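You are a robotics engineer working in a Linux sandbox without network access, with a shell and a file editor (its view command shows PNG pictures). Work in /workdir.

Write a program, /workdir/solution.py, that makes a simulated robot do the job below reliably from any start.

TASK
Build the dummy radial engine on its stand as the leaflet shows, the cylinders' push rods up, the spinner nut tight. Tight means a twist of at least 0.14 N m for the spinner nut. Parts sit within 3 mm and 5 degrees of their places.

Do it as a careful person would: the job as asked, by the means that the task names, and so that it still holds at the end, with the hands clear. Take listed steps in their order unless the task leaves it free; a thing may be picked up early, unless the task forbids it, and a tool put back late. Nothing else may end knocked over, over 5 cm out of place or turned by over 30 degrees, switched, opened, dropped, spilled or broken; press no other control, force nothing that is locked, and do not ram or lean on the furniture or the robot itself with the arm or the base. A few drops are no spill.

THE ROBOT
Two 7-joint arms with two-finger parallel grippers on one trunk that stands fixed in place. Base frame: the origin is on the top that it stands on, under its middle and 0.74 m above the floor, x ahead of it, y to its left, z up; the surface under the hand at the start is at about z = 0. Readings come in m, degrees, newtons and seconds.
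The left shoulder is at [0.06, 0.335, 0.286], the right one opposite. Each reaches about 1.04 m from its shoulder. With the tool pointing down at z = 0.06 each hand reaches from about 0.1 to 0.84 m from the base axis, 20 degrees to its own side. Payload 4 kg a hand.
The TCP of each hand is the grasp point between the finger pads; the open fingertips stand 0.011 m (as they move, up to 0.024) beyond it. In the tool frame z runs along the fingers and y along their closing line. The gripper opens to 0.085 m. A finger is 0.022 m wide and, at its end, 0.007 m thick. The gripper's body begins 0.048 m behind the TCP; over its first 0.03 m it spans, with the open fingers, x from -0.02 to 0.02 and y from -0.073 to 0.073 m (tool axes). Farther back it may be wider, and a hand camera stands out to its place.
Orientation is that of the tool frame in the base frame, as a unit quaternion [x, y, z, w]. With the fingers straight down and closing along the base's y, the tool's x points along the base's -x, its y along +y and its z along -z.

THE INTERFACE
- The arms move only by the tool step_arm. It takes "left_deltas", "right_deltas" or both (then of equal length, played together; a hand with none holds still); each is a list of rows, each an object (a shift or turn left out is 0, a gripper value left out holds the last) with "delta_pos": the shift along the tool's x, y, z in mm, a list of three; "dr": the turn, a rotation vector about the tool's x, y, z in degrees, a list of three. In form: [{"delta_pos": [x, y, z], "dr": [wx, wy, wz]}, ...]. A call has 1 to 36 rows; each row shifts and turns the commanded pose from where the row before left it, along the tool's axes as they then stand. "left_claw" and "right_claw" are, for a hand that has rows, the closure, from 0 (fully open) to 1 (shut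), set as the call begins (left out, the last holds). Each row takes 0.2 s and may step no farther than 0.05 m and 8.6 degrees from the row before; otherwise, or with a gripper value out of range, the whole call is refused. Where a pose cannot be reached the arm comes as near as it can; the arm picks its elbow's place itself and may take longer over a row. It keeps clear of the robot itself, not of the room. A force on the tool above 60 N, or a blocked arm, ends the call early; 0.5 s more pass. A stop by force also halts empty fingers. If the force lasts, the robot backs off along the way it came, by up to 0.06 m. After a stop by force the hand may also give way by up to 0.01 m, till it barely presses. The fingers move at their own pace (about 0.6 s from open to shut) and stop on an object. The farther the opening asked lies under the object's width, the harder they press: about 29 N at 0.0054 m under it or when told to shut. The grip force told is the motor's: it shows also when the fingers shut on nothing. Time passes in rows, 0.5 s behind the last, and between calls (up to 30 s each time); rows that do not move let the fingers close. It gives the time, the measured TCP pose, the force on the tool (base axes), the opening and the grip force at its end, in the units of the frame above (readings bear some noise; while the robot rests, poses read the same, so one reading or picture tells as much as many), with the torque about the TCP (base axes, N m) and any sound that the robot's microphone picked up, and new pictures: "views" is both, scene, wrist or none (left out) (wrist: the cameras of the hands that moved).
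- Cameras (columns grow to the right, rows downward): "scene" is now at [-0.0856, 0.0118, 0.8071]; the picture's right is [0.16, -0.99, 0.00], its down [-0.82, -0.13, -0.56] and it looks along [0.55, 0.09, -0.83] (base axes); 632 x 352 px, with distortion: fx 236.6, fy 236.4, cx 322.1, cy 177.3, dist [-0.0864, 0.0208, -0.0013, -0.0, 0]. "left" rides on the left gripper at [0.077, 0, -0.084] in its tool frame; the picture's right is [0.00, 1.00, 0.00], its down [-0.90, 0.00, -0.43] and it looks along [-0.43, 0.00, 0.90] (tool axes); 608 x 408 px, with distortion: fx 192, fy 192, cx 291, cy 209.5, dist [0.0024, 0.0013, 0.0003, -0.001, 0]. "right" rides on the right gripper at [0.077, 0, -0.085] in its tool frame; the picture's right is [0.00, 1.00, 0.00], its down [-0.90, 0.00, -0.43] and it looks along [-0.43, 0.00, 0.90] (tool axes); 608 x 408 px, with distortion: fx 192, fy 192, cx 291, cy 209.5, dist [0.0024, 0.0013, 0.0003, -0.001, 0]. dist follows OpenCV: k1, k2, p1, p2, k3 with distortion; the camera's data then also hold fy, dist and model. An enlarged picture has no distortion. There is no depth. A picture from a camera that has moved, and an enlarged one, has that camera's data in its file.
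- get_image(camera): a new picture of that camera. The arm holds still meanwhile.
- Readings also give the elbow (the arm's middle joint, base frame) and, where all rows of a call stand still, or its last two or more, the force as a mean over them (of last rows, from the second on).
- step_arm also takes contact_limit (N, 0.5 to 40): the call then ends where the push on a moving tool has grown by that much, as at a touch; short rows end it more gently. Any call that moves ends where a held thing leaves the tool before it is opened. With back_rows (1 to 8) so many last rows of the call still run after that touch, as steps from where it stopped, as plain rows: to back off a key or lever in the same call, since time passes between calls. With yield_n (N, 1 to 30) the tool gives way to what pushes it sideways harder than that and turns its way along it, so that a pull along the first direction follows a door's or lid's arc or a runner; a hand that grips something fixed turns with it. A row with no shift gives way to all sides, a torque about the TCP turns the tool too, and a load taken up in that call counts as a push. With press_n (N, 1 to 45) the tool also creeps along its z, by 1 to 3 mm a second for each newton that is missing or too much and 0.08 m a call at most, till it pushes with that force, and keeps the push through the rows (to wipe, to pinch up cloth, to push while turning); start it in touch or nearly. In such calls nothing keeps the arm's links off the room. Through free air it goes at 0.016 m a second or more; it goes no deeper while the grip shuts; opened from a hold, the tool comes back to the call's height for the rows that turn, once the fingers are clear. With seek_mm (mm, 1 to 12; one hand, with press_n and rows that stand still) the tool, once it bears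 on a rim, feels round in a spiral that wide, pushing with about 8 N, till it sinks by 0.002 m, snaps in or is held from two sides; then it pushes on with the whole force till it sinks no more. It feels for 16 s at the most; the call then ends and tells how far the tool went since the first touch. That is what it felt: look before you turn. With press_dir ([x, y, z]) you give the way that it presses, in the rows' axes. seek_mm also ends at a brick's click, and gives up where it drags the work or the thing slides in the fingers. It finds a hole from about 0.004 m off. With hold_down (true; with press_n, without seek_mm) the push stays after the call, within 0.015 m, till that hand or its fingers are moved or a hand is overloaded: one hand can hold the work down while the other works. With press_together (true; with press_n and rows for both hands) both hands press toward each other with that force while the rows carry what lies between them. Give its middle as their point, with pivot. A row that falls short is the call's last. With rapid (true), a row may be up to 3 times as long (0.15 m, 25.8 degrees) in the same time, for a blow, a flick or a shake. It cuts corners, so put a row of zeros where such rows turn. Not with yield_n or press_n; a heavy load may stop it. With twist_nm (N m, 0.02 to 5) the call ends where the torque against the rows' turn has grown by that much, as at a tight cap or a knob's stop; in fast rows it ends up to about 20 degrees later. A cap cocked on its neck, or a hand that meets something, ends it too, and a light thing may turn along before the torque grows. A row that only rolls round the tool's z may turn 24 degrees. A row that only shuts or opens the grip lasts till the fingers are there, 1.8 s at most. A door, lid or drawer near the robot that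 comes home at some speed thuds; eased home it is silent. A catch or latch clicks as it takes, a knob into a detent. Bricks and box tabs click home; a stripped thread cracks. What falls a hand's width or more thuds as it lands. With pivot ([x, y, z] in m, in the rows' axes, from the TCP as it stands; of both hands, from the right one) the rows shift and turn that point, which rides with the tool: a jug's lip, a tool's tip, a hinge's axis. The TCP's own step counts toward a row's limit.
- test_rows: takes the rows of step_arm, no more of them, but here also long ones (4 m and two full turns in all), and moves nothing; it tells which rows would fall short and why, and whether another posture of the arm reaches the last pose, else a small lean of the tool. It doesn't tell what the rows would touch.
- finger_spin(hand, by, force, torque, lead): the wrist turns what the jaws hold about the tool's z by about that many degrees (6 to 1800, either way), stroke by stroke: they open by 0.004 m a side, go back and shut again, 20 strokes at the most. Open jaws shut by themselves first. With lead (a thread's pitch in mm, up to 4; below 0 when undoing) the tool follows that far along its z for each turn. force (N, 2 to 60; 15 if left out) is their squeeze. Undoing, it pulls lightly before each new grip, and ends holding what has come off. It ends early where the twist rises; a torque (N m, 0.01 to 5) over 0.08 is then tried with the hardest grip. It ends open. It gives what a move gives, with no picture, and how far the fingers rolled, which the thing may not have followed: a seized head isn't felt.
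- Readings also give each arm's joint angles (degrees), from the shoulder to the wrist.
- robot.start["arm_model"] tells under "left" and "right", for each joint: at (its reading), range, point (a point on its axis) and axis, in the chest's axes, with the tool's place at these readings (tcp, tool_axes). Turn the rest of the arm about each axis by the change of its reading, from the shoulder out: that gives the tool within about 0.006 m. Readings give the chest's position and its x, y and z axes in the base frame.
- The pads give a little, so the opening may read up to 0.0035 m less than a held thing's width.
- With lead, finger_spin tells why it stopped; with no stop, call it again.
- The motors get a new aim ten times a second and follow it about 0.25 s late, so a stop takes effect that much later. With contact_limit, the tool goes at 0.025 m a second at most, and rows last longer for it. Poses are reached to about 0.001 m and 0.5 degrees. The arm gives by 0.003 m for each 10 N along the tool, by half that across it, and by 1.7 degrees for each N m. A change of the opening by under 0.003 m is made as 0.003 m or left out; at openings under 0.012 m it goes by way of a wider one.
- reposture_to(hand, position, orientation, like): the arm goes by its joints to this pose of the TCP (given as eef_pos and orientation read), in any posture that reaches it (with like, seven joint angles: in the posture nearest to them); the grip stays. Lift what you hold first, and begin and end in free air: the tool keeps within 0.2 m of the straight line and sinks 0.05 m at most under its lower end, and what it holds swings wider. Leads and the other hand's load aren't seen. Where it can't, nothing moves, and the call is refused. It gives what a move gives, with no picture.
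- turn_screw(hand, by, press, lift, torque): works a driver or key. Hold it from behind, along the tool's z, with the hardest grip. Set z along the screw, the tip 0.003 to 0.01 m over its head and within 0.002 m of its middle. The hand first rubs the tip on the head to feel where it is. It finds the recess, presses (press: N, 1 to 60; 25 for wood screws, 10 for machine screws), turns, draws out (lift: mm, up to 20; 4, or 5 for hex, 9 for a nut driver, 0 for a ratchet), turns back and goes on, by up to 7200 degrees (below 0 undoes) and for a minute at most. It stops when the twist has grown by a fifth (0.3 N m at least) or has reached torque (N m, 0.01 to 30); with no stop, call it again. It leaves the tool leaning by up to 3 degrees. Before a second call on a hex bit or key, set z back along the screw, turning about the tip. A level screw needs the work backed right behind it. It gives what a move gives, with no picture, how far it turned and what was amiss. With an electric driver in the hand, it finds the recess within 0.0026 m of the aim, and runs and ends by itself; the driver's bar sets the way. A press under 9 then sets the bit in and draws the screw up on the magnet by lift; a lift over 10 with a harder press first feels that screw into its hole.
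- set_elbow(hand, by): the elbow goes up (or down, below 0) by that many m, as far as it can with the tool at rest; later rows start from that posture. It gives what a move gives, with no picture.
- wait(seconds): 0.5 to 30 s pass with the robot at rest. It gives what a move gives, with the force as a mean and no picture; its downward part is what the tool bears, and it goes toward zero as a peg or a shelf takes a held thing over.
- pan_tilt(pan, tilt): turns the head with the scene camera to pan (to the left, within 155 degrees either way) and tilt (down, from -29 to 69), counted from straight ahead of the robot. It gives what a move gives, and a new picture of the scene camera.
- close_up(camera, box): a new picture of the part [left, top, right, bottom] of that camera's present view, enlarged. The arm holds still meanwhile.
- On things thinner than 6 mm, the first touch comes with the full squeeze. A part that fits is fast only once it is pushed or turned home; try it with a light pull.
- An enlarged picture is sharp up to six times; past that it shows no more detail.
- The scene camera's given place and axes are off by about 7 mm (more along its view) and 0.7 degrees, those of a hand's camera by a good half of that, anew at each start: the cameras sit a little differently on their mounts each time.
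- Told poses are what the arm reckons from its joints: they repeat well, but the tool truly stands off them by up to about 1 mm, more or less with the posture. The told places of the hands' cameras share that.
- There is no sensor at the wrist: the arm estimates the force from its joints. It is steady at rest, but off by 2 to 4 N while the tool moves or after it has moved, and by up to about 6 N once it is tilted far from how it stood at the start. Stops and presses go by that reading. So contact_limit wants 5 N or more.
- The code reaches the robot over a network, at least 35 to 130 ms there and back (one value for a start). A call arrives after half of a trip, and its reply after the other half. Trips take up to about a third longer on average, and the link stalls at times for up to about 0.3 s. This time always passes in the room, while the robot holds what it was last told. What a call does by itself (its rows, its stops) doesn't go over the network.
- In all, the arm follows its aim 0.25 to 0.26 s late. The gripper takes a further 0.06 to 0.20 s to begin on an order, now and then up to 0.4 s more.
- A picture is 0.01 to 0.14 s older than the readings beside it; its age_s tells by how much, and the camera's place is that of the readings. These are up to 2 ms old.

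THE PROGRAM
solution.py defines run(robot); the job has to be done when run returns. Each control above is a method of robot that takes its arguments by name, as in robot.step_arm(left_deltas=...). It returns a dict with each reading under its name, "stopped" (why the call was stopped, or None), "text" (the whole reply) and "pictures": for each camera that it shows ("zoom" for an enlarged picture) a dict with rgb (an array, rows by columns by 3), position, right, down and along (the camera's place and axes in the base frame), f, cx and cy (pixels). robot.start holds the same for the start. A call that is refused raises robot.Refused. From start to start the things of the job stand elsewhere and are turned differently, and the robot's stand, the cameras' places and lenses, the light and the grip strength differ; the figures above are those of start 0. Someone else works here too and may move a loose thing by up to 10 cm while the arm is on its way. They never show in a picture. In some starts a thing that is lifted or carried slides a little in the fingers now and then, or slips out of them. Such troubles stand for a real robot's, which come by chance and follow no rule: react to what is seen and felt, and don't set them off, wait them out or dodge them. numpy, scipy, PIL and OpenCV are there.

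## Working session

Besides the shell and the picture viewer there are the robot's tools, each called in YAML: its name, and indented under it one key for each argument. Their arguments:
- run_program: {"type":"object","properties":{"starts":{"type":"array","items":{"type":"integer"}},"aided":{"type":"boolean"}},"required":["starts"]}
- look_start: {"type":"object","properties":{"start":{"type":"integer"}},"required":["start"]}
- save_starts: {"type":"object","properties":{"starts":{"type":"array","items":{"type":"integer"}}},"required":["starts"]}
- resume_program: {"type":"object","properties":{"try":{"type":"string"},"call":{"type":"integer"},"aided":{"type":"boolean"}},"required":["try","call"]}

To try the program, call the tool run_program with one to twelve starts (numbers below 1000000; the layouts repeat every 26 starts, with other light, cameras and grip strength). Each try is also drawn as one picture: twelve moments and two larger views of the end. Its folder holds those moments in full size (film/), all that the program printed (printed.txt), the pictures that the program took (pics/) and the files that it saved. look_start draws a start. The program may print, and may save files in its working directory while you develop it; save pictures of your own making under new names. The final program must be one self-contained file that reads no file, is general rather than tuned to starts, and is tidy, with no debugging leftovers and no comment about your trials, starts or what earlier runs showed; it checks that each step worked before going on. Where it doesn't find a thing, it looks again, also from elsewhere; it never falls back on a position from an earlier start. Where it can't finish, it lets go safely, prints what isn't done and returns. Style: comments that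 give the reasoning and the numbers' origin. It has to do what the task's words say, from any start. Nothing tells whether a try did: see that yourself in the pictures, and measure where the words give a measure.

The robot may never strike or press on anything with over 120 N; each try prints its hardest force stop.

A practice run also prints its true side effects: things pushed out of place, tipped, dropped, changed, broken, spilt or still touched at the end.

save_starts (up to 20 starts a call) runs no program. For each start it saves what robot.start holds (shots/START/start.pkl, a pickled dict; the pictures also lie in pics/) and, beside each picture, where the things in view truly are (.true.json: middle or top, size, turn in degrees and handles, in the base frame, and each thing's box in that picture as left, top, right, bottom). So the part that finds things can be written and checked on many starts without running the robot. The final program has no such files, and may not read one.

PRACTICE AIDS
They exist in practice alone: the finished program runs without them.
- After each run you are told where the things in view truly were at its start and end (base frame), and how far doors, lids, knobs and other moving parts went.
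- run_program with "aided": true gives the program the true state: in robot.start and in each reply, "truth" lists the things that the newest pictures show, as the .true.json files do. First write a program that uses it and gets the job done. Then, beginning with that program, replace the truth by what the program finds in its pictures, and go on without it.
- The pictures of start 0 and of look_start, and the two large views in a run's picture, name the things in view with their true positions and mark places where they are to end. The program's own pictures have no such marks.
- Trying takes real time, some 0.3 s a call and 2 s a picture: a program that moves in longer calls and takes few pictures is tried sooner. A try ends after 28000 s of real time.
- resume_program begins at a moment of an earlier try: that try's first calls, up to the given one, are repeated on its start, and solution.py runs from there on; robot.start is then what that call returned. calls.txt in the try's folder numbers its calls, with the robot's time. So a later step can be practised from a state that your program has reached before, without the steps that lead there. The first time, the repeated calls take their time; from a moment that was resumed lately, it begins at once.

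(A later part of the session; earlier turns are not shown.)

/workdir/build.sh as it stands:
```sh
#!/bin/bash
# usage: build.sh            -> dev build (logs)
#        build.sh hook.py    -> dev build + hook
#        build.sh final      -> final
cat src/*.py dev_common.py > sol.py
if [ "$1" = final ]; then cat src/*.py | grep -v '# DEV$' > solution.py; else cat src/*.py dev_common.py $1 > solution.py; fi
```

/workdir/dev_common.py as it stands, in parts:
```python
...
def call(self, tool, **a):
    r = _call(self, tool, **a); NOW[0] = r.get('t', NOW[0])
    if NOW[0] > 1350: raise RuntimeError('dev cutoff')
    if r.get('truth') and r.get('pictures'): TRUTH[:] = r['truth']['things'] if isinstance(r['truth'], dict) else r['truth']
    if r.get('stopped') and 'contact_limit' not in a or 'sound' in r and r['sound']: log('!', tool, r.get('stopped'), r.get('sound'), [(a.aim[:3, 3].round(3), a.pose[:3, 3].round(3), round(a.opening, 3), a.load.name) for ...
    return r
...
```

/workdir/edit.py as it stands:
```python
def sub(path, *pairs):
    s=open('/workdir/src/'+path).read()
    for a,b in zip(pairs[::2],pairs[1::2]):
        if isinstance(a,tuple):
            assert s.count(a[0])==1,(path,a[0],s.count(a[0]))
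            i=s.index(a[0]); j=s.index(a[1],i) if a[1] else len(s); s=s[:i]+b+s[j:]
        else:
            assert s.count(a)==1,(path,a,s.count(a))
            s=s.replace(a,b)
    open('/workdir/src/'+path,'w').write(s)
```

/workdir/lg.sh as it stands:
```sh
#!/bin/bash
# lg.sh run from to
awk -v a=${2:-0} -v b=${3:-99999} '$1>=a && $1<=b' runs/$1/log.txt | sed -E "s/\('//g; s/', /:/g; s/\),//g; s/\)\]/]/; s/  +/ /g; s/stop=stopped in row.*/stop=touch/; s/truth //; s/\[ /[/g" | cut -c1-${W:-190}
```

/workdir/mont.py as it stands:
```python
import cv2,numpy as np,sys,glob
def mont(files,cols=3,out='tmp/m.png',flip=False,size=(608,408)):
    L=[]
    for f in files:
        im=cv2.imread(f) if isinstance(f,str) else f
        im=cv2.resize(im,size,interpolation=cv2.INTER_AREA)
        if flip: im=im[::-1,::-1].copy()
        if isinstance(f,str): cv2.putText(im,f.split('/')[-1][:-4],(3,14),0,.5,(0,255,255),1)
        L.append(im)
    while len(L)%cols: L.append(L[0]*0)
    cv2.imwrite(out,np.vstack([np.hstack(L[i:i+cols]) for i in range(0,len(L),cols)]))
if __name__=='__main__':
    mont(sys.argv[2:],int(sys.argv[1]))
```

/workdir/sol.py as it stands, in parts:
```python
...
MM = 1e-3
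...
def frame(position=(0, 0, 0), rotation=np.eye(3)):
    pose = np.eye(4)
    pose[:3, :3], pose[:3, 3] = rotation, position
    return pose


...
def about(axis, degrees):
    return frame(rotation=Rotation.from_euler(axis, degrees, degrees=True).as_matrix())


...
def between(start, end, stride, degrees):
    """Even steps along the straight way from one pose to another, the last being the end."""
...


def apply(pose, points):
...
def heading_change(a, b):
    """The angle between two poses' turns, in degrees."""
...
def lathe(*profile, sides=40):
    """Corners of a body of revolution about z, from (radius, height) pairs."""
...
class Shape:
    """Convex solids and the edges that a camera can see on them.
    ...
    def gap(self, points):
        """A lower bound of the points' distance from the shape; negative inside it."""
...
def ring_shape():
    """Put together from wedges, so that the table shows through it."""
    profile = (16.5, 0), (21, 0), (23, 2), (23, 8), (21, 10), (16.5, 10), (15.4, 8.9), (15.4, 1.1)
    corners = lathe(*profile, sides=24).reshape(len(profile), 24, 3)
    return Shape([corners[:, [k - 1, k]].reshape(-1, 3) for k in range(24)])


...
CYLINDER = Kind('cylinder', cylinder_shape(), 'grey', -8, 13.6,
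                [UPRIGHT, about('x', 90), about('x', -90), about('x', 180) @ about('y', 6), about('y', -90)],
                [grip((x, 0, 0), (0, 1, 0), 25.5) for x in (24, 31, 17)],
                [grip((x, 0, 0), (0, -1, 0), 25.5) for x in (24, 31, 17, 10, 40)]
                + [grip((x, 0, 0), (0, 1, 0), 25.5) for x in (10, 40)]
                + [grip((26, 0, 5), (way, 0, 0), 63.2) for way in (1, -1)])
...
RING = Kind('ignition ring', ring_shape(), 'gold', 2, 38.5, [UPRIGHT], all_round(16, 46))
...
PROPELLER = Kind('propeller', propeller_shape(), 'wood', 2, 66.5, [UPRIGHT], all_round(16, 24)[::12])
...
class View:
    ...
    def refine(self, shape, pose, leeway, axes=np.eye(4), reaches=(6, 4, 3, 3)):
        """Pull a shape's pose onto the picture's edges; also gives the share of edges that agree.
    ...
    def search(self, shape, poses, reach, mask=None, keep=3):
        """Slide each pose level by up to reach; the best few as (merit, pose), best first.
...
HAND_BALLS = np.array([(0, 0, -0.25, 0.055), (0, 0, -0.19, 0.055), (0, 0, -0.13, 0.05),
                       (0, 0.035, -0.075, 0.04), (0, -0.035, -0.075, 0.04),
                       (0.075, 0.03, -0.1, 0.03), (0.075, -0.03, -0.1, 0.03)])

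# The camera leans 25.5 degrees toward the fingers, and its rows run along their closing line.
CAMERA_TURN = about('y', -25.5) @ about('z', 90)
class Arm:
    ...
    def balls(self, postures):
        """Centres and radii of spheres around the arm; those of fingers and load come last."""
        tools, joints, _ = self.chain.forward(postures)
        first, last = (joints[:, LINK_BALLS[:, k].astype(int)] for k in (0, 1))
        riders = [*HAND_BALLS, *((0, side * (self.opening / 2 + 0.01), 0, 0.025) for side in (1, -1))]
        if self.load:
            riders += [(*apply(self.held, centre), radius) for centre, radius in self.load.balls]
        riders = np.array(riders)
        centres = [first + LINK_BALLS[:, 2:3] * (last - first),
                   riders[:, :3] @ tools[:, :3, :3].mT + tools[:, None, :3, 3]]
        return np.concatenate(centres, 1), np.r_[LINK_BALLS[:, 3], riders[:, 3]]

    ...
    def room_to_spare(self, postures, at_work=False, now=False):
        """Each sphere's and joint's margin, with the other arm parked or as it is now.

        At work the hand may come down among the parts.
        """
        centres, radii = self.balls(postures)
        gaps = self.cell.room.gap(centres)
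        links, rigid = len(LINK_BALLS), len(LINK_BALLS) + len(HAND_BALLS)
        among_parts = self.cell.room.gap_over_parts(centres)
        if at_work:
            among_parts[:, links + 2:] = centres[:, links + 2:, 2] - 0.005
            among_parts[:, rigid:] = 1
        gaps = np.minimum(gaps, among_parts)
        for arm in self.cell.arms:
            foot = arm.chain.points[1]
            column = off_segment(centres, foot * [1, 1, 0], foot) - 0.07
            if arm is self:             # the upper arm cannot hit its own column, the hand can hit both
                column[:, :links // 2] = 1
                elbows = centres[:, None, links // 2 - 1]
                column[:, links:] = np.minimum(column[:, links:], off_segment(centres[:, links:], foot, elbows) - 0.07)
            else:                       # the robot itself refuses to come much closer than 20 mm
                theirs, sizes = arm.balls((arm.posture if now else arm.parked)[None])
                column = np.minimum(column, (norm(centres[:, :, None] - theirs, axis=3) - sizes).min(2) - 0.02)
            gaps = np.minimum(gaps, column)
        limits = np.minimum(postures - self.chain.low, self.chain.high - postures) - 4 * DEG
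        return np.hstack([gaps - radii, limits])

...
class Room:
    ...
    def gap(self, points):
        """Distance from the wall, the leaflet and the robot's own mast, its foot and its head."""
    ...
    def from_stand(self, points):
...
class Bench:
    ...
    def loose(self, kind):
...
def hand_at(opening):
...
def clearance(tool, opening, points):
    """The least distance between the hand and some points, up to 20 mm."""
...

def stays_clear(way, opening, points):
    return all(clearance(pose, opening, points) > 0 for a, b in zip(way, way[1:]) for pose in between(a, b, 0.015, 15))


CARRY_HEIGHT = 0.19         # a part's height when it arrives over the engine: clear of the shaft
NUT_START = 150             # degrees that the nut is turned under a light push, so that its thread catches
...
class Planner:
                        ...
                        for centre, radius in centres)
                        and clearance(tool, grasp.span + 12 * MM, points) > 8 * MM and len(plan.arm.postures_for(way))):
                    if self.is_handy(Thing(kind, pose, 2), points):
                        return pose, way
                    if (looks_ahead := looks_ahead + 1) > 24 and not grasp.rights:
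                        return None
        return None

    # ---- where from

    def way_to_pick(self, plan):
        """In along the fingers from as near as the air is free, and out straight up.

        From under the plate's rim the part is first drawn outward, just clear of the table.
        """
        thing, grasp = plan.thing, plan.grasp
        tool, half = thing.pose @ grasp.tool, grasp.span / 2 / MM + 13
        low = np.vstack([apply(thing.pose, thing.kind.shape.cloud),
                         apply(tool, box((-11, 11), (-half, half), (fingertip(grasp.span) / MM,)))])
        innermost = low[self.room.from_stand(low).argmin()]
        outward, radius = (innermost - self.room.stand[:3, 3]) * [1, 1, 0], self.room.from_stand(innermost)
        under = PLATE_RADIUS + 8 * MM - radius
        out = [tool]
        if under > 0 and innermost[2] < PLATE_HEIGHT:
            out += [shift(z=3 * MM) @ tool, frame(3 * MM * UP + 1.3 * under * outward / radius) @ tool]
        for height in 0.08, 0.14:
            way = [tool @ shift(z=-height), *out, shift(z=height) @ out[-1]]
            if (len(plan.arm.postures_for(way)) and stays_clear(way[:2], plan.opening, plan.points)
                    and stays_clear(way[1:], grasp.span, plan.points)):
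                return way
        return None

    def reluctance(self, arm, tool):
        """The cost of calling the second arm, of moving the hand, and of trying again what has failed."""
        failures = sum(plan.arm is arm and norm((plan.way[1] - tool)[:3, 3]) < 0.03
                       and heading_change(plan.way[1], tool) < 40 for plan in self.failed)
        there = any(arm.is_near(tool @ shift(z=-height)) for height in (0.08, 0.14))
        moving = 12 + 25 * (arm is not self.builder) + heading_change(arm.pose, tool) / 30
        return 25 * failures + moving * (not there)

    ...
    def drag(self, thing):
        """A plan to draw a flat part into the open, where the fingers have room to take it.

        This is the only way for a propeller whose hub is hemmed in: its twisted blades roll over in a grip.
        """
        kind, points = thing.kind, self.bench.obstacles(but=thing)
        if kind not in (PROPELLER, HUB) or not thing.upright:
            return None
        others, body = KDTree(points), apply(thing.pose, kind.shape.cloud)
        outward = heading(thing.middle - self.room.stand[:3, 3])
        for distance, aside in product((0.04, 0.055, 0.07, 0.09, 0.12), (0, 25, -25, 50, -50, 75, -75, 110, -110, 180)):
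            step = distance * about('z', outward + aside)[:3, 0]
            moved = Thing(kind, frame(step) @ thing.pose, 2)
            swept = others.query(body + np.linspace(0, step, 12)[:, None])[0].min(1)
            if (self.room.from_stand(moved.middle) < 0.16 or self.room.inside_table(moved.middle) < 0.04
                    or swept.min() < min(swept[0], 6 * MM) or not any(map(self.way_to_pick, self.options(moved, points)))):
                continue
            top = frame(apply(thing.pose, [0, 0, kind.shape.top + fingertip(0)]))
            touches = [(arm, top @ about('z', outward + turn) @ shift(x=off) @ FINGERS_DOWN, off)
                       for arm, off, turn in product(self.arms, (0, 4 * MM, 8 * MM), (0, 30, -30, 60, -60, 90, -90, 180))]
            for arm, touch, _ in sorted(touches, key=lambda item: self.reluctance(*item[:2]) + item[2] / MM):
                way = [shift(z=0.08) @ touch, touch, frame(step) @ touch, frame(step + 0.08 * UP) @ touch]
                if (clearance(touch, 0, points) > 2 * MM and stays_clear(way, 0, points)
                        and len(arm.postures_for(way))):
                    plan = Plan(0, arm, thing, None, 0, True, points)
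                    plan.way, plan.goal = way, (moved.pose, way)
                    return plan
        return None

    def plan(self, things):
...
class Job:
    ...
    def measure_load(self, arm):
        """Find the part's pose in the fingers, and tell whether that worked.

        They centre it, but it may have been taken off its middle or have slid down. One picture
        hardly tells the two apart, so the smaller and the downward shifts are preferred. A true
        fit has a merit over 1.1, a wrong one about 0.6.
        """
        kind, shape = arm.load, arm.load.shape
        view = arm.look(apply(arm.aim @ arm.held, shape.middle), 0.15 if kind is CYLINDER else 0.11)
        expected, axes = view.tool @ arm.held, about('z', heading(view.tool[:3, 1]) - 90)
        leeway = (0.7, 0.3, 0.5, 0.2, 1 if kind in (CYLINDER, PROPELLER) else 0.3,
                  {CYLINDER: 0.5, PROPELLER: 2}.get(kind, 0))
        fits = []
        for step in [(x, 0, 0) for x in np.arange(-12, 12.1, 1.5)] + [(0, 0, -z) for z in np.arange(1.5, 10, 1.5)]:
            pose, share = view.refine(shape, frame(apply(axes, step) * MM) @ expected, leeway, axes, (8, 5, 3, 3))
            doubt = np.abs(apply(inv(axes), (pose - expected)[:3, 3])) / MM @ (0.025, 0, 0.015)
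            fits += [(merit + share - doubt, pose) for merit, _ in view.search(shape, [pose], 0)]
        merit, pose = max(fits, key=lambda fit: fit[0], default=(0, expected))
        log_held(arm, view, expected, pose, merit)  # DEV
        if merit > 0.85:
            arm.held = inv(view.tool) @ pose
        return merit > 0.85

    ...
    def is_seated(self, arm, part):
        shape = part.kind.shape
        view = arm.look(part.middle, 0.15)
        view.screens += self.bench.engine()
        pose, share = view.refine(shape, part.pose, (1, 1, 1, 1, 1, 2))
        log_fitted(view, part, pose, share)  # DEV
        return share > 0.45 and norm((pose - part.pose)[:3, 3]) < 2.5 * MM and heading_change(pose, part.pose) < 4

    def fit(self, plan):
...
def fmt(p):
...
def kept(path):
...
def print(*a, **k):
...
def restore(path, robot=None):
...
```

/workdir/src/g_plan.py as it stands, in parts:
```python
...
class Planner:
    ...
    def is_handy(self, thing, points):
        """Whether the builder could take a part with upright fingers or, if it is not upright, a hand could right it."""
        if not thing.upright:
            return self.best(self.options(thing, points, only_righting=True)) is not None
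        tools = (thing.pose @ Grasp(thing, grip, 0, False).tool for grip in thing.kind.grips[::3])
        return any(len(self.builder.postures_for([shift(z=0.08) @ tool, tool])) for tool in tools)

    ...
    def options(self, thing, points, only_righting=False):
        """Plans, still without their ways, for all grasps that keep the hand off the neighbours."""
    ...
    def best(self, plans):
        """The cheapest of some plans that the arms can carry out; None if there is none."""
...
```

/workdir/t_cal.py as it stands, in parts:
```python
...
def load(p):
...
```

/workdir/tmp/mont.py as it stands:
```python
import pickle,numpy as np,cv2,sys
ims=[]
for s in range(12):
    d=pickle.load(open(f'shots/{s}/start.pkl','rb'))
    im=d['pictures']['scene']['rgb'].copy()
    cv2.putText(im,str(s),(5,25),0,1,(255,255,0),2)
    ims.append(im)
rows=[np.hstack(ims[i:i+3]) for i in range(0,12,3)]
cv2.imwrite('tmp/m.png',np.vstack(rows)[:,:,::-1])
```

```bash
cd /workdir && cat t_prop.py; echo ------; cat t_held2.py; echo -----; cat ovk.py; cat tmp/hr.py; W=200 ./lg.sh 033_start24 | tail -14;  W=200 ./lg.sh 033_start25 | grep -n -i -E "propel|PRINT|held" | tail -20
```

```text
from t_plan import *
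for k in range(26):
    cell,b,pl=setup(k); t=[t for t in b.things if t.kind is PROPELLER]
    if not t: print(k,'none'); continue
    t=t[0]; rel=inv(cell.room.stand)@t.pose; r=norm(rel[:2,3]); ang=(heading(rel[:3,0])-heading(rel[:3,3]))%180-90
    pts=b.obstacles(but=t)
    res=[]
    for lean in 0,15,-15,30,-30:
        g=Grasp(t,PROPELLER.grips[0],lean,False); res.append(round(clearance(t.pose@g.tool,g.span+8*MM,pts)/MM))
    print(k,'r',round(r/MM),'off tangent',round(ang),'az',round(heading(rel[:3,3])),'clear',res,'edge',round(cell.room.inside_table(t.middle)/MM))
------
import glob, sys, pickle
from sol import *
def fits_of(view, kind, expected):
    shape=kind.shape
    axes = about('z', heading(view.tool[:3, 1]) - 90)
    leeway = (0.7, 0.3, 0.5, 0.2, 1 if kind in (CYLINDER, PROPELLER) else 0.3, {CYLINDER: 0.5, PROPELLER: 2}.get(kind, 0))
    out=[]
    for along, down in [(a,0) for a in np.arange(-12,12.1,1.5)]+[(0,d) for d in np.arange(1.5,12.1,1.5)]:
        pose, share = view.refine(shape, frame(along*MM*axes[:3,0]-down*MM*UP) @ expected, leeway, axes, (8, 5, 3, 3))
        m=view.search(shape,[pose],0)
        out.append((along,down,m[0][0] if m else 0,share,pose))
    return axes,out
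if __name__=='__main__':
    fs=sorted(glob.glob('runs/0[12]*/k*_held.pkl')); print(len(fs)); R=[]
    for f in fs[int(sys.argv[1])::2]:
        v,d=kept(f); kind=d['kind']; e=d['guess']
        if v.tool is None or not d.get('truth'): continue
        c=[t for t in d['truth'] if NAMES.get(t['name']) is kind]
        mid=apply(e,kind.shape.middle)
        if not c: continue
        t=min(c,key=lambda t:norm(np.array(t['centre'])-mid))
        axes,out=fits_of(v,kind,e)
        R.append(dict(f=f,kind=kind.name,true=(np.array(t['centre'])-mid)@axes[:3,:3]/MM,lean=np.degrees(np.arccos(-v.tool[2,2])),
           out=[(a,dn,m,s,*((apply(p,kind.shape.middle)-mid)@axes[:3,:3]/MM)) for a,dn,m,s,p in out]))
    pickle.dump(R,open(f'tmp/held{sys.argv[1]}.pkl','wb'))
-----
import sys,glob
from sol import *
from mont import mont
def ov(run,n):
    f=glob.glob(f'runs/{run}/[kv]{int(n):03d}_*')[0]
    if f.endswith('jpg'): im=cv2.imread(f)
    else:
        v,d=kept(f); im=v.rgb[...,::-1].copy()
        for key,col in (('guess',(0,255,255)),('fit',(255,0,255))):
            if d['kind'] and d.get(key) is not None:
                for u in v.expected_edges(d['kind'].shape,d[key])[1]: cv2.circle(im,tuple(np.clip(u,-999,9999).round().astype(int)),0,col,-1)
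        if d['kind'] is None and 'blob' in d:
            cv2.drawContours(im,cv2.findContours(cv2.imdecode(d['blob'],0),cv2.RETR_EXTERNAL,cv2.CHAIN_APPROX_NONE)[0],-1,(0,0,255),1)
    cv2.putText(im,f'{run} {n}',(3,14),0,.5,(0,255,255),1); return im
if __name__=='__main__':
    L=[]
    for a in sys.argv[1:]:
        if '_' in a: run=a
        else: L.append(ov(run,a))
    mont(L,min(3,len(L)) if len(L)!=4 else 2)

def run(robot):
    job = restore(SNAP, robot)
    job.__dict__.setdefault('plan', None); job.planner.__dict__.setdefault('failed', [])
    try:
        for _ in range(min(NSTEPS, 13 - len(job.bench.fitted))): job.advance()
        print('ok')
    except (Setback, Unfinished) as e: print('Not finished', e)
389 depth [[0.1 0.96 0.32] [-0.16 0.05 -0.13]] [-0.1 0.7 6.4] True
391 FITTED 62 cover 0.85 [[-0.39 0.95 0.27] [-0.1 0.4 0.12]] crankcas d=[0.1 -0.2 -0.5] yaw -63.0 tilt 0
392 PLAN ignition ring left [-0.003 0.241 0.005] span 46 leans [30.] open 62 cost 44 
403 survey 63 1
403 found 64 ignition ring yaw 0 up 1.00 m 2.68 [-0.005 0.241 0.005] [ign:3.73 ign:3.38] ignition d=[-0.5 -0.4 0. ] yaw -179.0 tilt 0
403 glide margin [0.004]
409 shut z=26.5 off=[[0.11 -0.1 0. ] [-0.08 -0.17 0.08]] F=[-0.7 -0.1 1.6] w=44.9 stop=None
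423 held 65 ignition ring 1.44 [[0.34 0.36 -0.75] [-0. -0.03 -0. ]] w=44.4 ignition d=[0.2 0.8 0.7] yaw 180.0 tilt 3
427 caught 18.0
432 ! step_arm stopped in row 3 (left hand): it sank and bears again, or is held from two sides; the commanded pose is now the measured one None [(array([0.396, 0.153, 0.125] array([0.394, 0.154, 0.10
433 depth [[-1.16 1.01 1. ] [0.63 -1.03 -0.17]] [0.3 0.3 1.4] True
436 FITTED 66 ignition ring 0.43 [[-0.3 0.2 0.17] [0.02 0.08 0.11]] ignition d=[2.1 -0.2 -0.5] yaw 179.0 tilt 0
437 FITTED 67 ignition ring 0.44 [[-0.42 0.03 -0.15] [0.01 0.01 -0.06]] ignition d=[2.1 -0.2 -0.5] yaw 179.0 tilt 0
437 PRINT Not finished: the ignition ring is not home. Still to be fitted: ignition ring, drive hub, propeller, washer, spinner nut.
129:459 held 73 propeller 0.82 [[-0.9 0.23 -0.53] [0. -0.44 -0.36]] w=23.7 wooden p d=[-0.2 -0.6 -0.7] yaw 172.0 tilt 0
130:459 PRINT Setback: the propeller sits askew in the fingers.
131:469 ! reposture_to stopped (left hand): the held thing left the tool; the commanded pose is now the measured one None [(array([0.449, 0.206, 0.266] array([0.625, 0.266, 0.132] 0.0, 'propeller']
132:469 PRINT Setback: the propeller slipped out.
134:476 found 75 propeller yaw 102 up 1.00 m 2.25 [0.624 0.264 0.006] [pro:3.15 pro:3.15] wooden p d=[-1. -0.9 0. ] yaw 102.0 tilt 0
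135:476 PLAN propeller left [0.624 0.264 0.006] span 24 leans [0.] open 40 cost 13 
137:481 found 77 propeller yaw 102 up 1.00 m 2.58 [0.624 0.264 0.006] [pro:3.63 pro:3.28] wooden p d=[-0.8 -0.5 0. ] yaw 102.0 tilt 0
140:495 held 78 propeller 1.27 [[-1.11 0.06 0.19] [0.01 -0.46 0.46]] w=24.0 wooden p d=[-0.7 -0.1 -0.7] yaw 180.0 tilt 0
142:501 ! step_arm stopped in row 3 (left hand): it sank and bears again, or is held from two sides; the commanded pose is now the measured one None [(array([0.449, 0.207, 0.15 ] array([0.448, 0.206, 0.13
145:505 FITTED 79 propeller 0.78 [[0.14 0.1 -0.12] [0.19 0.19 0.13]] wooden p d=[-1. -0.4 -0.5] yaw -180.0 tilt 0
148:513 found 81 washer yaw 0 up 1.00 m 2.75 [0.225 0.19 0.016] [was:3.6 was:3.22 was:2.1] propelle d=[-0.7 -0.1 0. ] yaw -174.0 tilt 0
151:526 held 82 washer 1.59 [[-0.79 0.21 -0.17] [-0. -0.02 -0. ]] w=23.7 propelle d=[-0.7 -0.4 0.1] yaw -174.0 tilt 3
153:532 FITTED 83 washer 0.79 [[0.88 -0.17 0.32] [0. -0.05 0.01]] propelle d=[-1. -0.4 -0.5] yaw -176.0 tilt 0
159:563 held 86 spinner nut 1.32 [[-0.69 0.28 1.15] [0. 0.04 0. ]] w=25.9 spinner d=[-0.2 -0.2 -1. ] yaw -93.0 tilt 99
168:589 ! reposture_to stopped (left hand): the held thing left the tool; the commanded pose is now the measured one None [(array([0.63 , 0.224, 0.168] array([0.64 , 0.211, 0.288] 0.0, 'spinner nut']
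169:589 PRINT Setback: the spinner nut slipped out.
177:615 held 95 spinner nut 1.24 [[-0.55 0.2 1.33] [0. 0.01 0. ]] w=25.3 spinner d=[-1.2 0.8 -1. ] yaw 163.0 tilt 99
186:656 held 100 spinner nut 0.92 [[-1.28 0.03 0.92] [-0. -0. -0.]] w=25.3 spinner d=[-0.6 1.3 0.8] yaw -36.0 tilt 9
193:693 held 103 spinner nut 1.36 [[-0.42 0.13 -0.17] [-0.01 -0.02 0. ]] w=25.0 spinner d=[-0.7 -0.5 -0.2] yaw -76.0 tilt 0
204:888 PRINT The engine is built and its nut is tight.
```

```bash
cd /workdir && cat > tmp/t_ring.py <<'EOF'
import glob,sys
sys.path.insert(0,'/workdir')
from sol import *
import sol; sol.log=lambda *a:None
def ring(profile):
    corners = lathe(*profile, sides=24).reshape(len(profile), 24, 3)
    return Shape([corners[:, [k - 1, k]].reshape(-1, 3) for k in range(24)])
V={'old':RING.shape}
for b in (16,16.5,17,17.5):
    V[str(b)]=ring(((b, 0), (21, 0), (23, 2), (23, 8), (21, 10), (b, 10)))
V['17c']=ring(((18, 0), (21, 0), (23, 2), (23, 8), (21, 10), (18, 10),(17,9),(17,1)))
R={k:[] for k in V}
for f in sorted(glob.glob('runs/033*/k*_found.pkl')):
    d=pickle.load(open(f,'rb'))
    if d['name']!='ignition ring' or d['tool'] is None: continue
    v,d=kept(f)
    if norm(v.eye-d['guess'][:3,3])>0.3: continue
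    for k,s in V.items(): R[k].append(v.refine(s,d['guess'],(2,2,0,0,0,0))[1])
for k in R: print(k,np.mean(R[k]).round(3),np.round(R[k],2))
EOF
python tmp/t_ring.py; python ovk.py 033_start24 64 65 66 67
```

```text
old 0.787 [0.69 0.73 0.84 0.76 0.78 0.83 0.87 0.84 0.92 0.88 0.67 0.78 0.65 0.82 0.79 0.71 0.81]
16 0.789 [0.7  0.71 0.82 0.84 0.69 0.79 0.81 0.73 0.85 0.95 0.7  0.77 0.7  0.9  0.82 0.84 0.79]
16.5 0.919 [0.92 0.88 0.92 0.9  0.91 0.92 0.88 0.88 0.96 0.94 0.97 0.89 0.95 0.92 0.91 0.99 0.89]
17 0.831 [0.8  0.77 0.89 0.94 0.77 0.71 0.68 0.76 0.82 0.94 0.86 0.84 0.86 0.88 0.93 0.86 0.83]
17.5 0.737 [0.79 0.69 0.75 0.71 0.73 0.66 0.66 0.74 0.69 0.87 0.79 0.69 0.79 0.73 0.74 0.79 0.71]
17c 0.728 [0.76 0.68 0.79 0.79 0.68 0.63 0.63 0.67 0.66 0.71 0.82 0.69 0.8  0.76 0.79 0.76 0.75]
```

View /workdir/tmp/m.png

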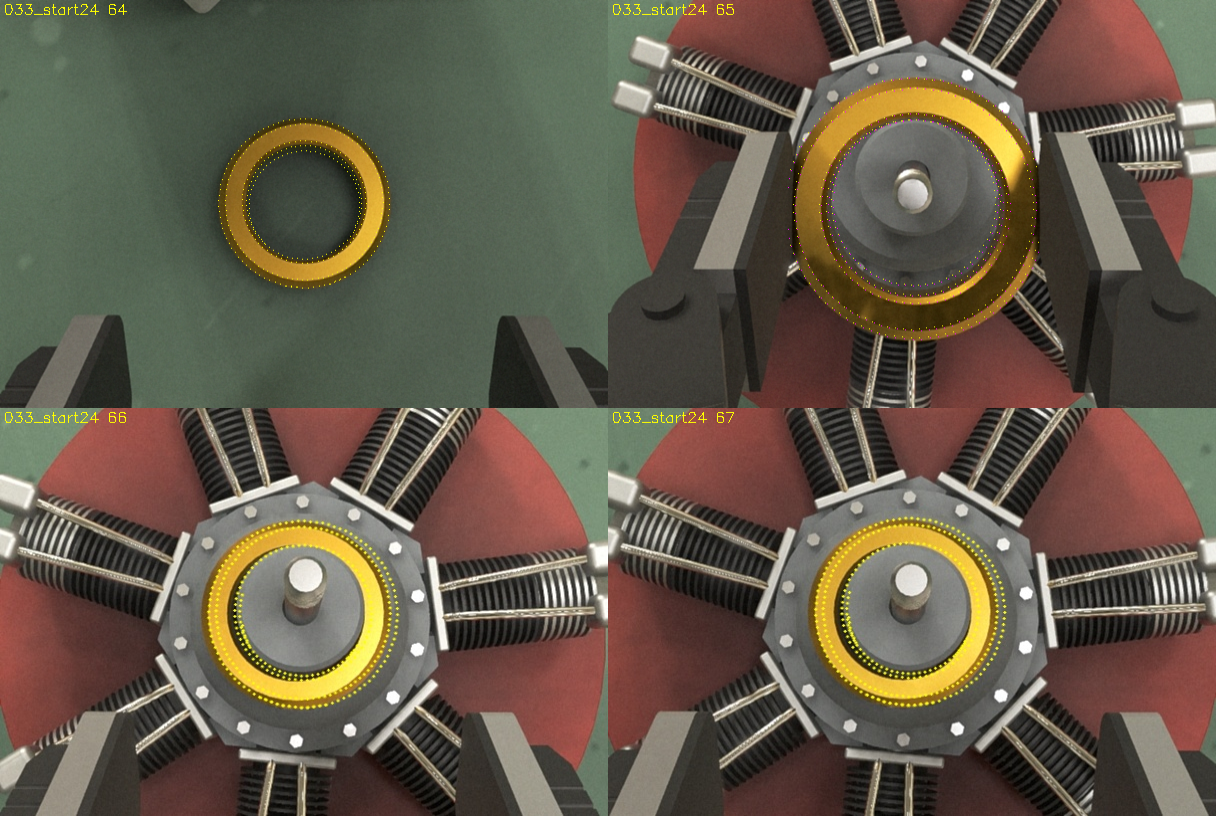

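```bash
cd /workdir && cp -r src tmp/src_033 && python - <<'EOF'
from edit import sub
sub('b_shapes.py',"    profile = (16.5, 0), (21, 0), (23, 2), (23, 8), (21, 10), (16.5, 10), (15.4, 8.9), (15.4, 1.1)\n",
 "    profile = (16.5, 0), (21, 0), (23, 2), (23, 8), (21, 10), (16.5, 10)\n")
sub('d_arm.py',
 """                       (0.075, 0.03, -0.1, 0.03), (0.075, -0.03, -0.1, 0.03)])
""","""                       (0.075, 0.03, -0.1, 0.03), (0.075, -0.03, -0.1, 0.03)])
FINGER_BALLS = np.array([(0, 0.026, 0, 0.026), (0, -0.026, 0, 0.026)])      # for any opening
""",
 "        riders = [*HAND_BALLS, *((0, side * (self.opening / 2 + 0.01), 0, 0.025) for side in (1, -1))]\n",
 "        riders = [*HAND_BALLS, *FINGER_BALLS]\n",
 """        At work the hand may come down among the parts.
""","""        At work the hand may come down among the parts, and the planner checks the fingers more exactly.
""",
 """            among_parts[:, rigid:] = 1
""","""            among_parts[:, rigid:] = gaps[:, rigid:] = 1
""")
sub('g_plan.py',
 ('def stays_clear(way, opening, points):','CARRY_HEIGHT = '),'',
 """    # ---- where from

""","""    # ---- where from

    def stays_clear(self, way, opening, points):
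        fingers = np.vstack(hand_at(opening).solids[:2])
        return all(clearance(pose, opening, points) > 0 and self.room.gap(apply(pose, fingers)).min() > 0
                   for a, b in zip(way, way[1:]) for pose in between(a, b, 0.015, 15))

""",
 """and stays_clear(way[:2], plan.opening, plan.points)
                    and stays_clear(way[1:], grasp.span, plan.points)""",
 """and self.stays_clear(way[:2], plan.opening, plan.points)
                    and self.stays_clear(way[1:], grasp.span, plan.points)""",
 "and stays_clear(way, 0, points)","and self.stays_clear(way, 0, points)",
 "12 + 25 * (arm is not self.builder)","12 + 70 * (arm is not self.builder)")
sub('h_job.py',
 """        fits = []
        for step in [(x, 0, 0) for x in np.arange(-12, 12.1, 1.5)] + [(0, 0, -z) for z in np.arange(1.5, 10, 1.5)]:
            pose, share = view.refine(shape, frame(apply(axes, step) * MM) @ expected, leeway, axes, (8, 5, 3, 3))
""","""        steps = [(x, 0, 0) for x in np.arange(-12, 12.1, 1.5)] + [(0, 0, -z) for z in np.arange(1.5, 10, 1.5)]
        starts = [frame(apply(axes, step) * MM) @ expected for step in steps]
        if kind is PROPELLER:           # its round hub may also have turned
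            starts += [expected @ about('z', turn) for turn in range(-30, 31, 3)]
        fits = []
        for start in starts:
            pose, share = view.refine(shape, start, leeway, axes, (8, 5, 3, 3))
""",
 """        pose, share = view.refine(shape, part.pose, (1, 1, 1, 1, 1, 2))
""","""        starts = [part.pose] + [pose for _, pose in view.search(shape, [part.pose], 2 * MM)]
        pose, share = max((view.refine(shape, start, (1, 1, 1, 1, 1, 2)) for start in starts), key=lambda fit: fit[1])
""",
 "norm((pose - part.pose)[:3, 3]) < 2.5 * MM and heading_change(pose, part.pose) < 4",
 "norm((pose - part.pose)[:3, 3]) < 3 * MM and heading_change(pose, part.pose) < 5")
EOF
./build.sh; cat > tmp/t22.py <<'EOF'
import sys; sys.path.insert(0,'/workdir')
from sol import *
import sol; sol.log=lambda *a:None
job=restore('runs/033_start22/s220.pkl')
b=job.bench
for w in (.04,.079):
    job.cell.reading['left_gripper_width']=w
    p=job.planner.plan(b.loose(CYLINDER))
    print(p and (p.arm.side,p.cost,p.grasp.span,p.grasp.leans,p.opening,p.fetch))
t=b.loose(CYLINDER)[0]
t.pose=frame([0,-.001,0])@t.pose
p=job.planner.plan([t]); print(p and (p.arm.side,p.cost,p.grasp.span,p.grasp.leans,p.opening,p.fetch), job.room.gap(t.middle), job.room.from_stand(t.middle))
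# propeller
v,d=kept('runs/033_start25/k073_held.pkl')
class A: pass
arm=A(); arm.load=PROPELLER; arm.look=lambda *a:v; arm.held=inv(v.tool)@d['guess']; arm.aim=v.tool
sol.log_held=lambda arm,view,e,p,m: print(m,fmt(inv(e)@p))
job.measure_load(arm)
EOF
python tmp/t22.py | tail; (python t_plan.py 0 1 2 3 4 5 6 7 8 9 10 11 12 > tmp/p1.txt &  python t_plan.py 13 14 15 16 17 18 19 20 21 22 23 24 25 > tmp/p2.txt; wait); cat tmp/p1.txt tmp/p2.txt
```

```text
('left', np.float64(100.08878169477363), 0.0632, [np.float64(-9.075484389396523e-25)], 0.0792, True)
('left', np.float64(100.08878169477363), 0.0632, [np.float64(-9.075484389396523e-25)], 0.0792, True)
('left', np.float64(98.23510435778822), 0.0632, [np.float64(-9.075484389396523e-25)], 0.0792, True) 0.027236112844890466 0.12315883225355437
1.291424570167284 [[-0.84 -0.2   0.5 ] [-0.    0.2  -7.66]]
0 cyli+0F driv+15 prop+30 spin+0FL spin-30F [24s max 20]
1 cyli+15 cyli+30F cove+15 driv+15 wash+30 spin-30F [5s max 1]
2 cyli+15Fd cyli+0F igni+15 spin-30F [4s max 1]
3 driv+0F DRAGprop[0.05, 0.02]True cyli-15 cyli-30 cove+15 igni+30 wash+15 spin-30F [5s max 1]
4 spin(H)+30FLd DRAGprop[0.0, 0.05]True cyli+15 cyli-15 cove+15 igni-30 driv+30 wash+30 spin+0FL spin+60F [21s max 14]
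5 driv+0F DRAGprop[-0.04, 0.0]False cyli-15 igni+15 prop+15 wash+45 spin-30F [6s max 1]
6 cyli+15 cyli+15F cove+15 wash+45 spin+15FL spin+60F [9s max 3]
7 cyli+0F DRAGprop[-0.05, -0.02]True cove+15 igni+45 driv+15 wash+15 spin+0FL spin+60F [6s max 1]
8 spin(H)-30Fd cyli+15 cyli+15! cove+15 igni+30 wash+30 [6s max 1]
9 driv+0F cyli+15Fd cove+15 igni+30 prop(H)+0Fd wash+45 spin-15FL spin+60F [7s max 1]
10 cyli+15 cyli+15F cove+15 igni+30 wash+30 spin+0FL spin+0FL spin+0FL spin+0FL spin+0FL spin+0FL spin+0FL spin+0FL spin+0FL spin+0FL spin+0FL spin+0FL spin+0FL spin+0FL spin+0FL spin+0FL spin+0FL spin+0FL spin+0FL spin+0FL spin+0FL spin+0FL spin+0FL spin+0FL spin+0FL spin+0FL spin+0FL [17s max 1]
11 cyli+15Fd cyli+15 cove+15 igni+15 prop+15d wash+45 spin+0FL spin+60F [7s max 1]
12 driv+0F spin+0FLd cyli+15 cyli-15 cyli-15 cyli-45 cyli+30F cove+15 spin-45F [7s max 1]
13 cyli+0F cyli+0F cyli+30F cyli+45F cyli+45F igni+30 driv+15 spin+15FL spin+60F [10s max 2]
14 spin+30FLd cyli-15 cyli-15 cove+30 igni+15 wash+15 spin-30F [4s max 1]
15 DRAGprop[0.03, 0.06]True cyli+0! cyli+30F cove+15 driv+15 spin+60F [5s max 1]
16 cyli+15F cyli+15 cyli+30F driv-30 wash+30 spin+30FL spin+60F [6s max 1]
17 cyli+0! cyli+15 cyli-30 cyli+0F cyli+30F spin+60F [6s max 1]
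18 driv+0F DRAGprop[0.03, 0.05]True cyli+15 cyli-15 cyli+15F wash+15 spin-30F [4s max 1]
19 cyli+30Fd cyli+0! cyli-15 cyli-30 cyli-45 cyli+30F cyli+45F cove+15 igni+15 spin+0FL spin-45F [10s max 2]
20 cyli+15 cyli-15 cyli-45 cyli+30F cyli+30F igni+15 spin+0FL spin+60F [8s max 2]
21 cyli-30 cove+15 driv+45 wash+30 spin-30F [6s max 1]
22 cyli+0F cove+15 igni+30 driv+15 prop+15 wash+30 spin+0FL spin+60F [7s max 1]
23 driv+0F cyli+0F spin+0FL igni+30 wash+15 spin-0FL spin-45F [10s max 3]
24 cyli+0F cyli-15 cyli-30 cove+15 igni+30 driv+15 spin-30F [5s max 1]
25 driv+0F cyli+15 cyli+30F igni+30 wash+15 spin+30FL spin+60F [6s max 1]
```

```bash
cd /workdir && python - <<'EOF'
from edit import sub
sub('g_plan.py',
 '''        """Whether the builder could take a part with upright fingers or, if it is not upright, a hand could right it."""
        if not thing.upright:
            return self.best(self.options(thing, points, only_righting=True)) is not None
''','''        """Whether the builder could take a part with upright fingers or, if it is not upright, could right it."""
        if not thing.upright:
            plans = self.options(thing, points, only_righting=True)
            return self.best(plan for plan in plans if plan.arm is self.builder) is not None
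''')
EOF
./build.sh; (python t_plan.py 0 4 6 7 9 10 11 > tmp/p1.txt &  python t_plan.py 12 13 14 16 19 20 22 23 25 > tmp/p2.txt; wait); cat tmp/p1.txt tmp/p2.txt
```

```text
0 cyli+0F driv+15 prop+30 spin+0FL spin-30F [27s max 22]
4 spin(H)+30FLd DRAGprop[0.0, 0.05]True cyli+15 cyli-15 cove+15 igni-30 driv+30 wash+30 spin+0FL spin+60F [18s max 11]
6 cyli+15 cyli+15F cove+15 wash+45 spin+15FL spin+60F [8s max 2]
7 cyli+0F DRAGprop[-0.05, -0.02]True cove+15 igni+45 driv+15 wash+15 spin+0FL spin+60F [6s max 1]
9 driv+0F cyli+15Fd cove+15 igni+30 prop(H)+0Fd wash+45 spin-15FL spin+60F [8s max 1]
10 cyli+15 cyli+15F cove+15 igni+30 wash+30 spin+0FL spin-45F [8s max 1]
11 cyli+15Fd cyli+15 cove+15 igni+15 prop+15d wash+45 spin+0FL spin+60F [7s max 1]
12 driv+0F spin+0FLd cyli+15 cyli-15 cyli-15 cyli-45 cyli+30F cove+15 spin-45F [8s max 1]
13 cyli+0F cyli+0F cyli+30F cyli+45F cyli+45F igni+30 driv+15 spin+15FL spin+60F [11s max 3]
14 spin+30FLd cyli-15 cyli-15 cove+30 igni+15 wash+15 spin-30F [5s max 1]
16 cyli+15F cyli+15 cyli+30F driv-30 wash+30 spin+30FL spin+60F [7s max 1]
19 cyli+30Fd cyli+0! cyli-15 cyli-30 cyli-45 cyli+30F cyli+45F cove+15 igni+15 spin+0FL spin-45F [11s max 2]
20 cyli+15 cyli-15 cyli-45 cyli+30F cyli+30F igni+15 spin+0FL spin+60F [8s max 2]
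22 cyli+0F cove+15 igni+30 driv+15 prop+15 wash+30 spin+0FL spin+60F [7s max 1]
23 driv+0F cyli+0F spin+0FL igni+30 wash+15 spin-0FL spin-45F [23s max 15]
25 driv+0F cyli+15 cyli+30F igni+30 wash+15 spin+30FL spin+60F [6s max 1]
```

```bash
cd /workdir && sed -i 's/NOW\[0\] > 1350/NOW[0] > 2200/' dev_common.py && ./build.sh
```

```text
(no output)
```

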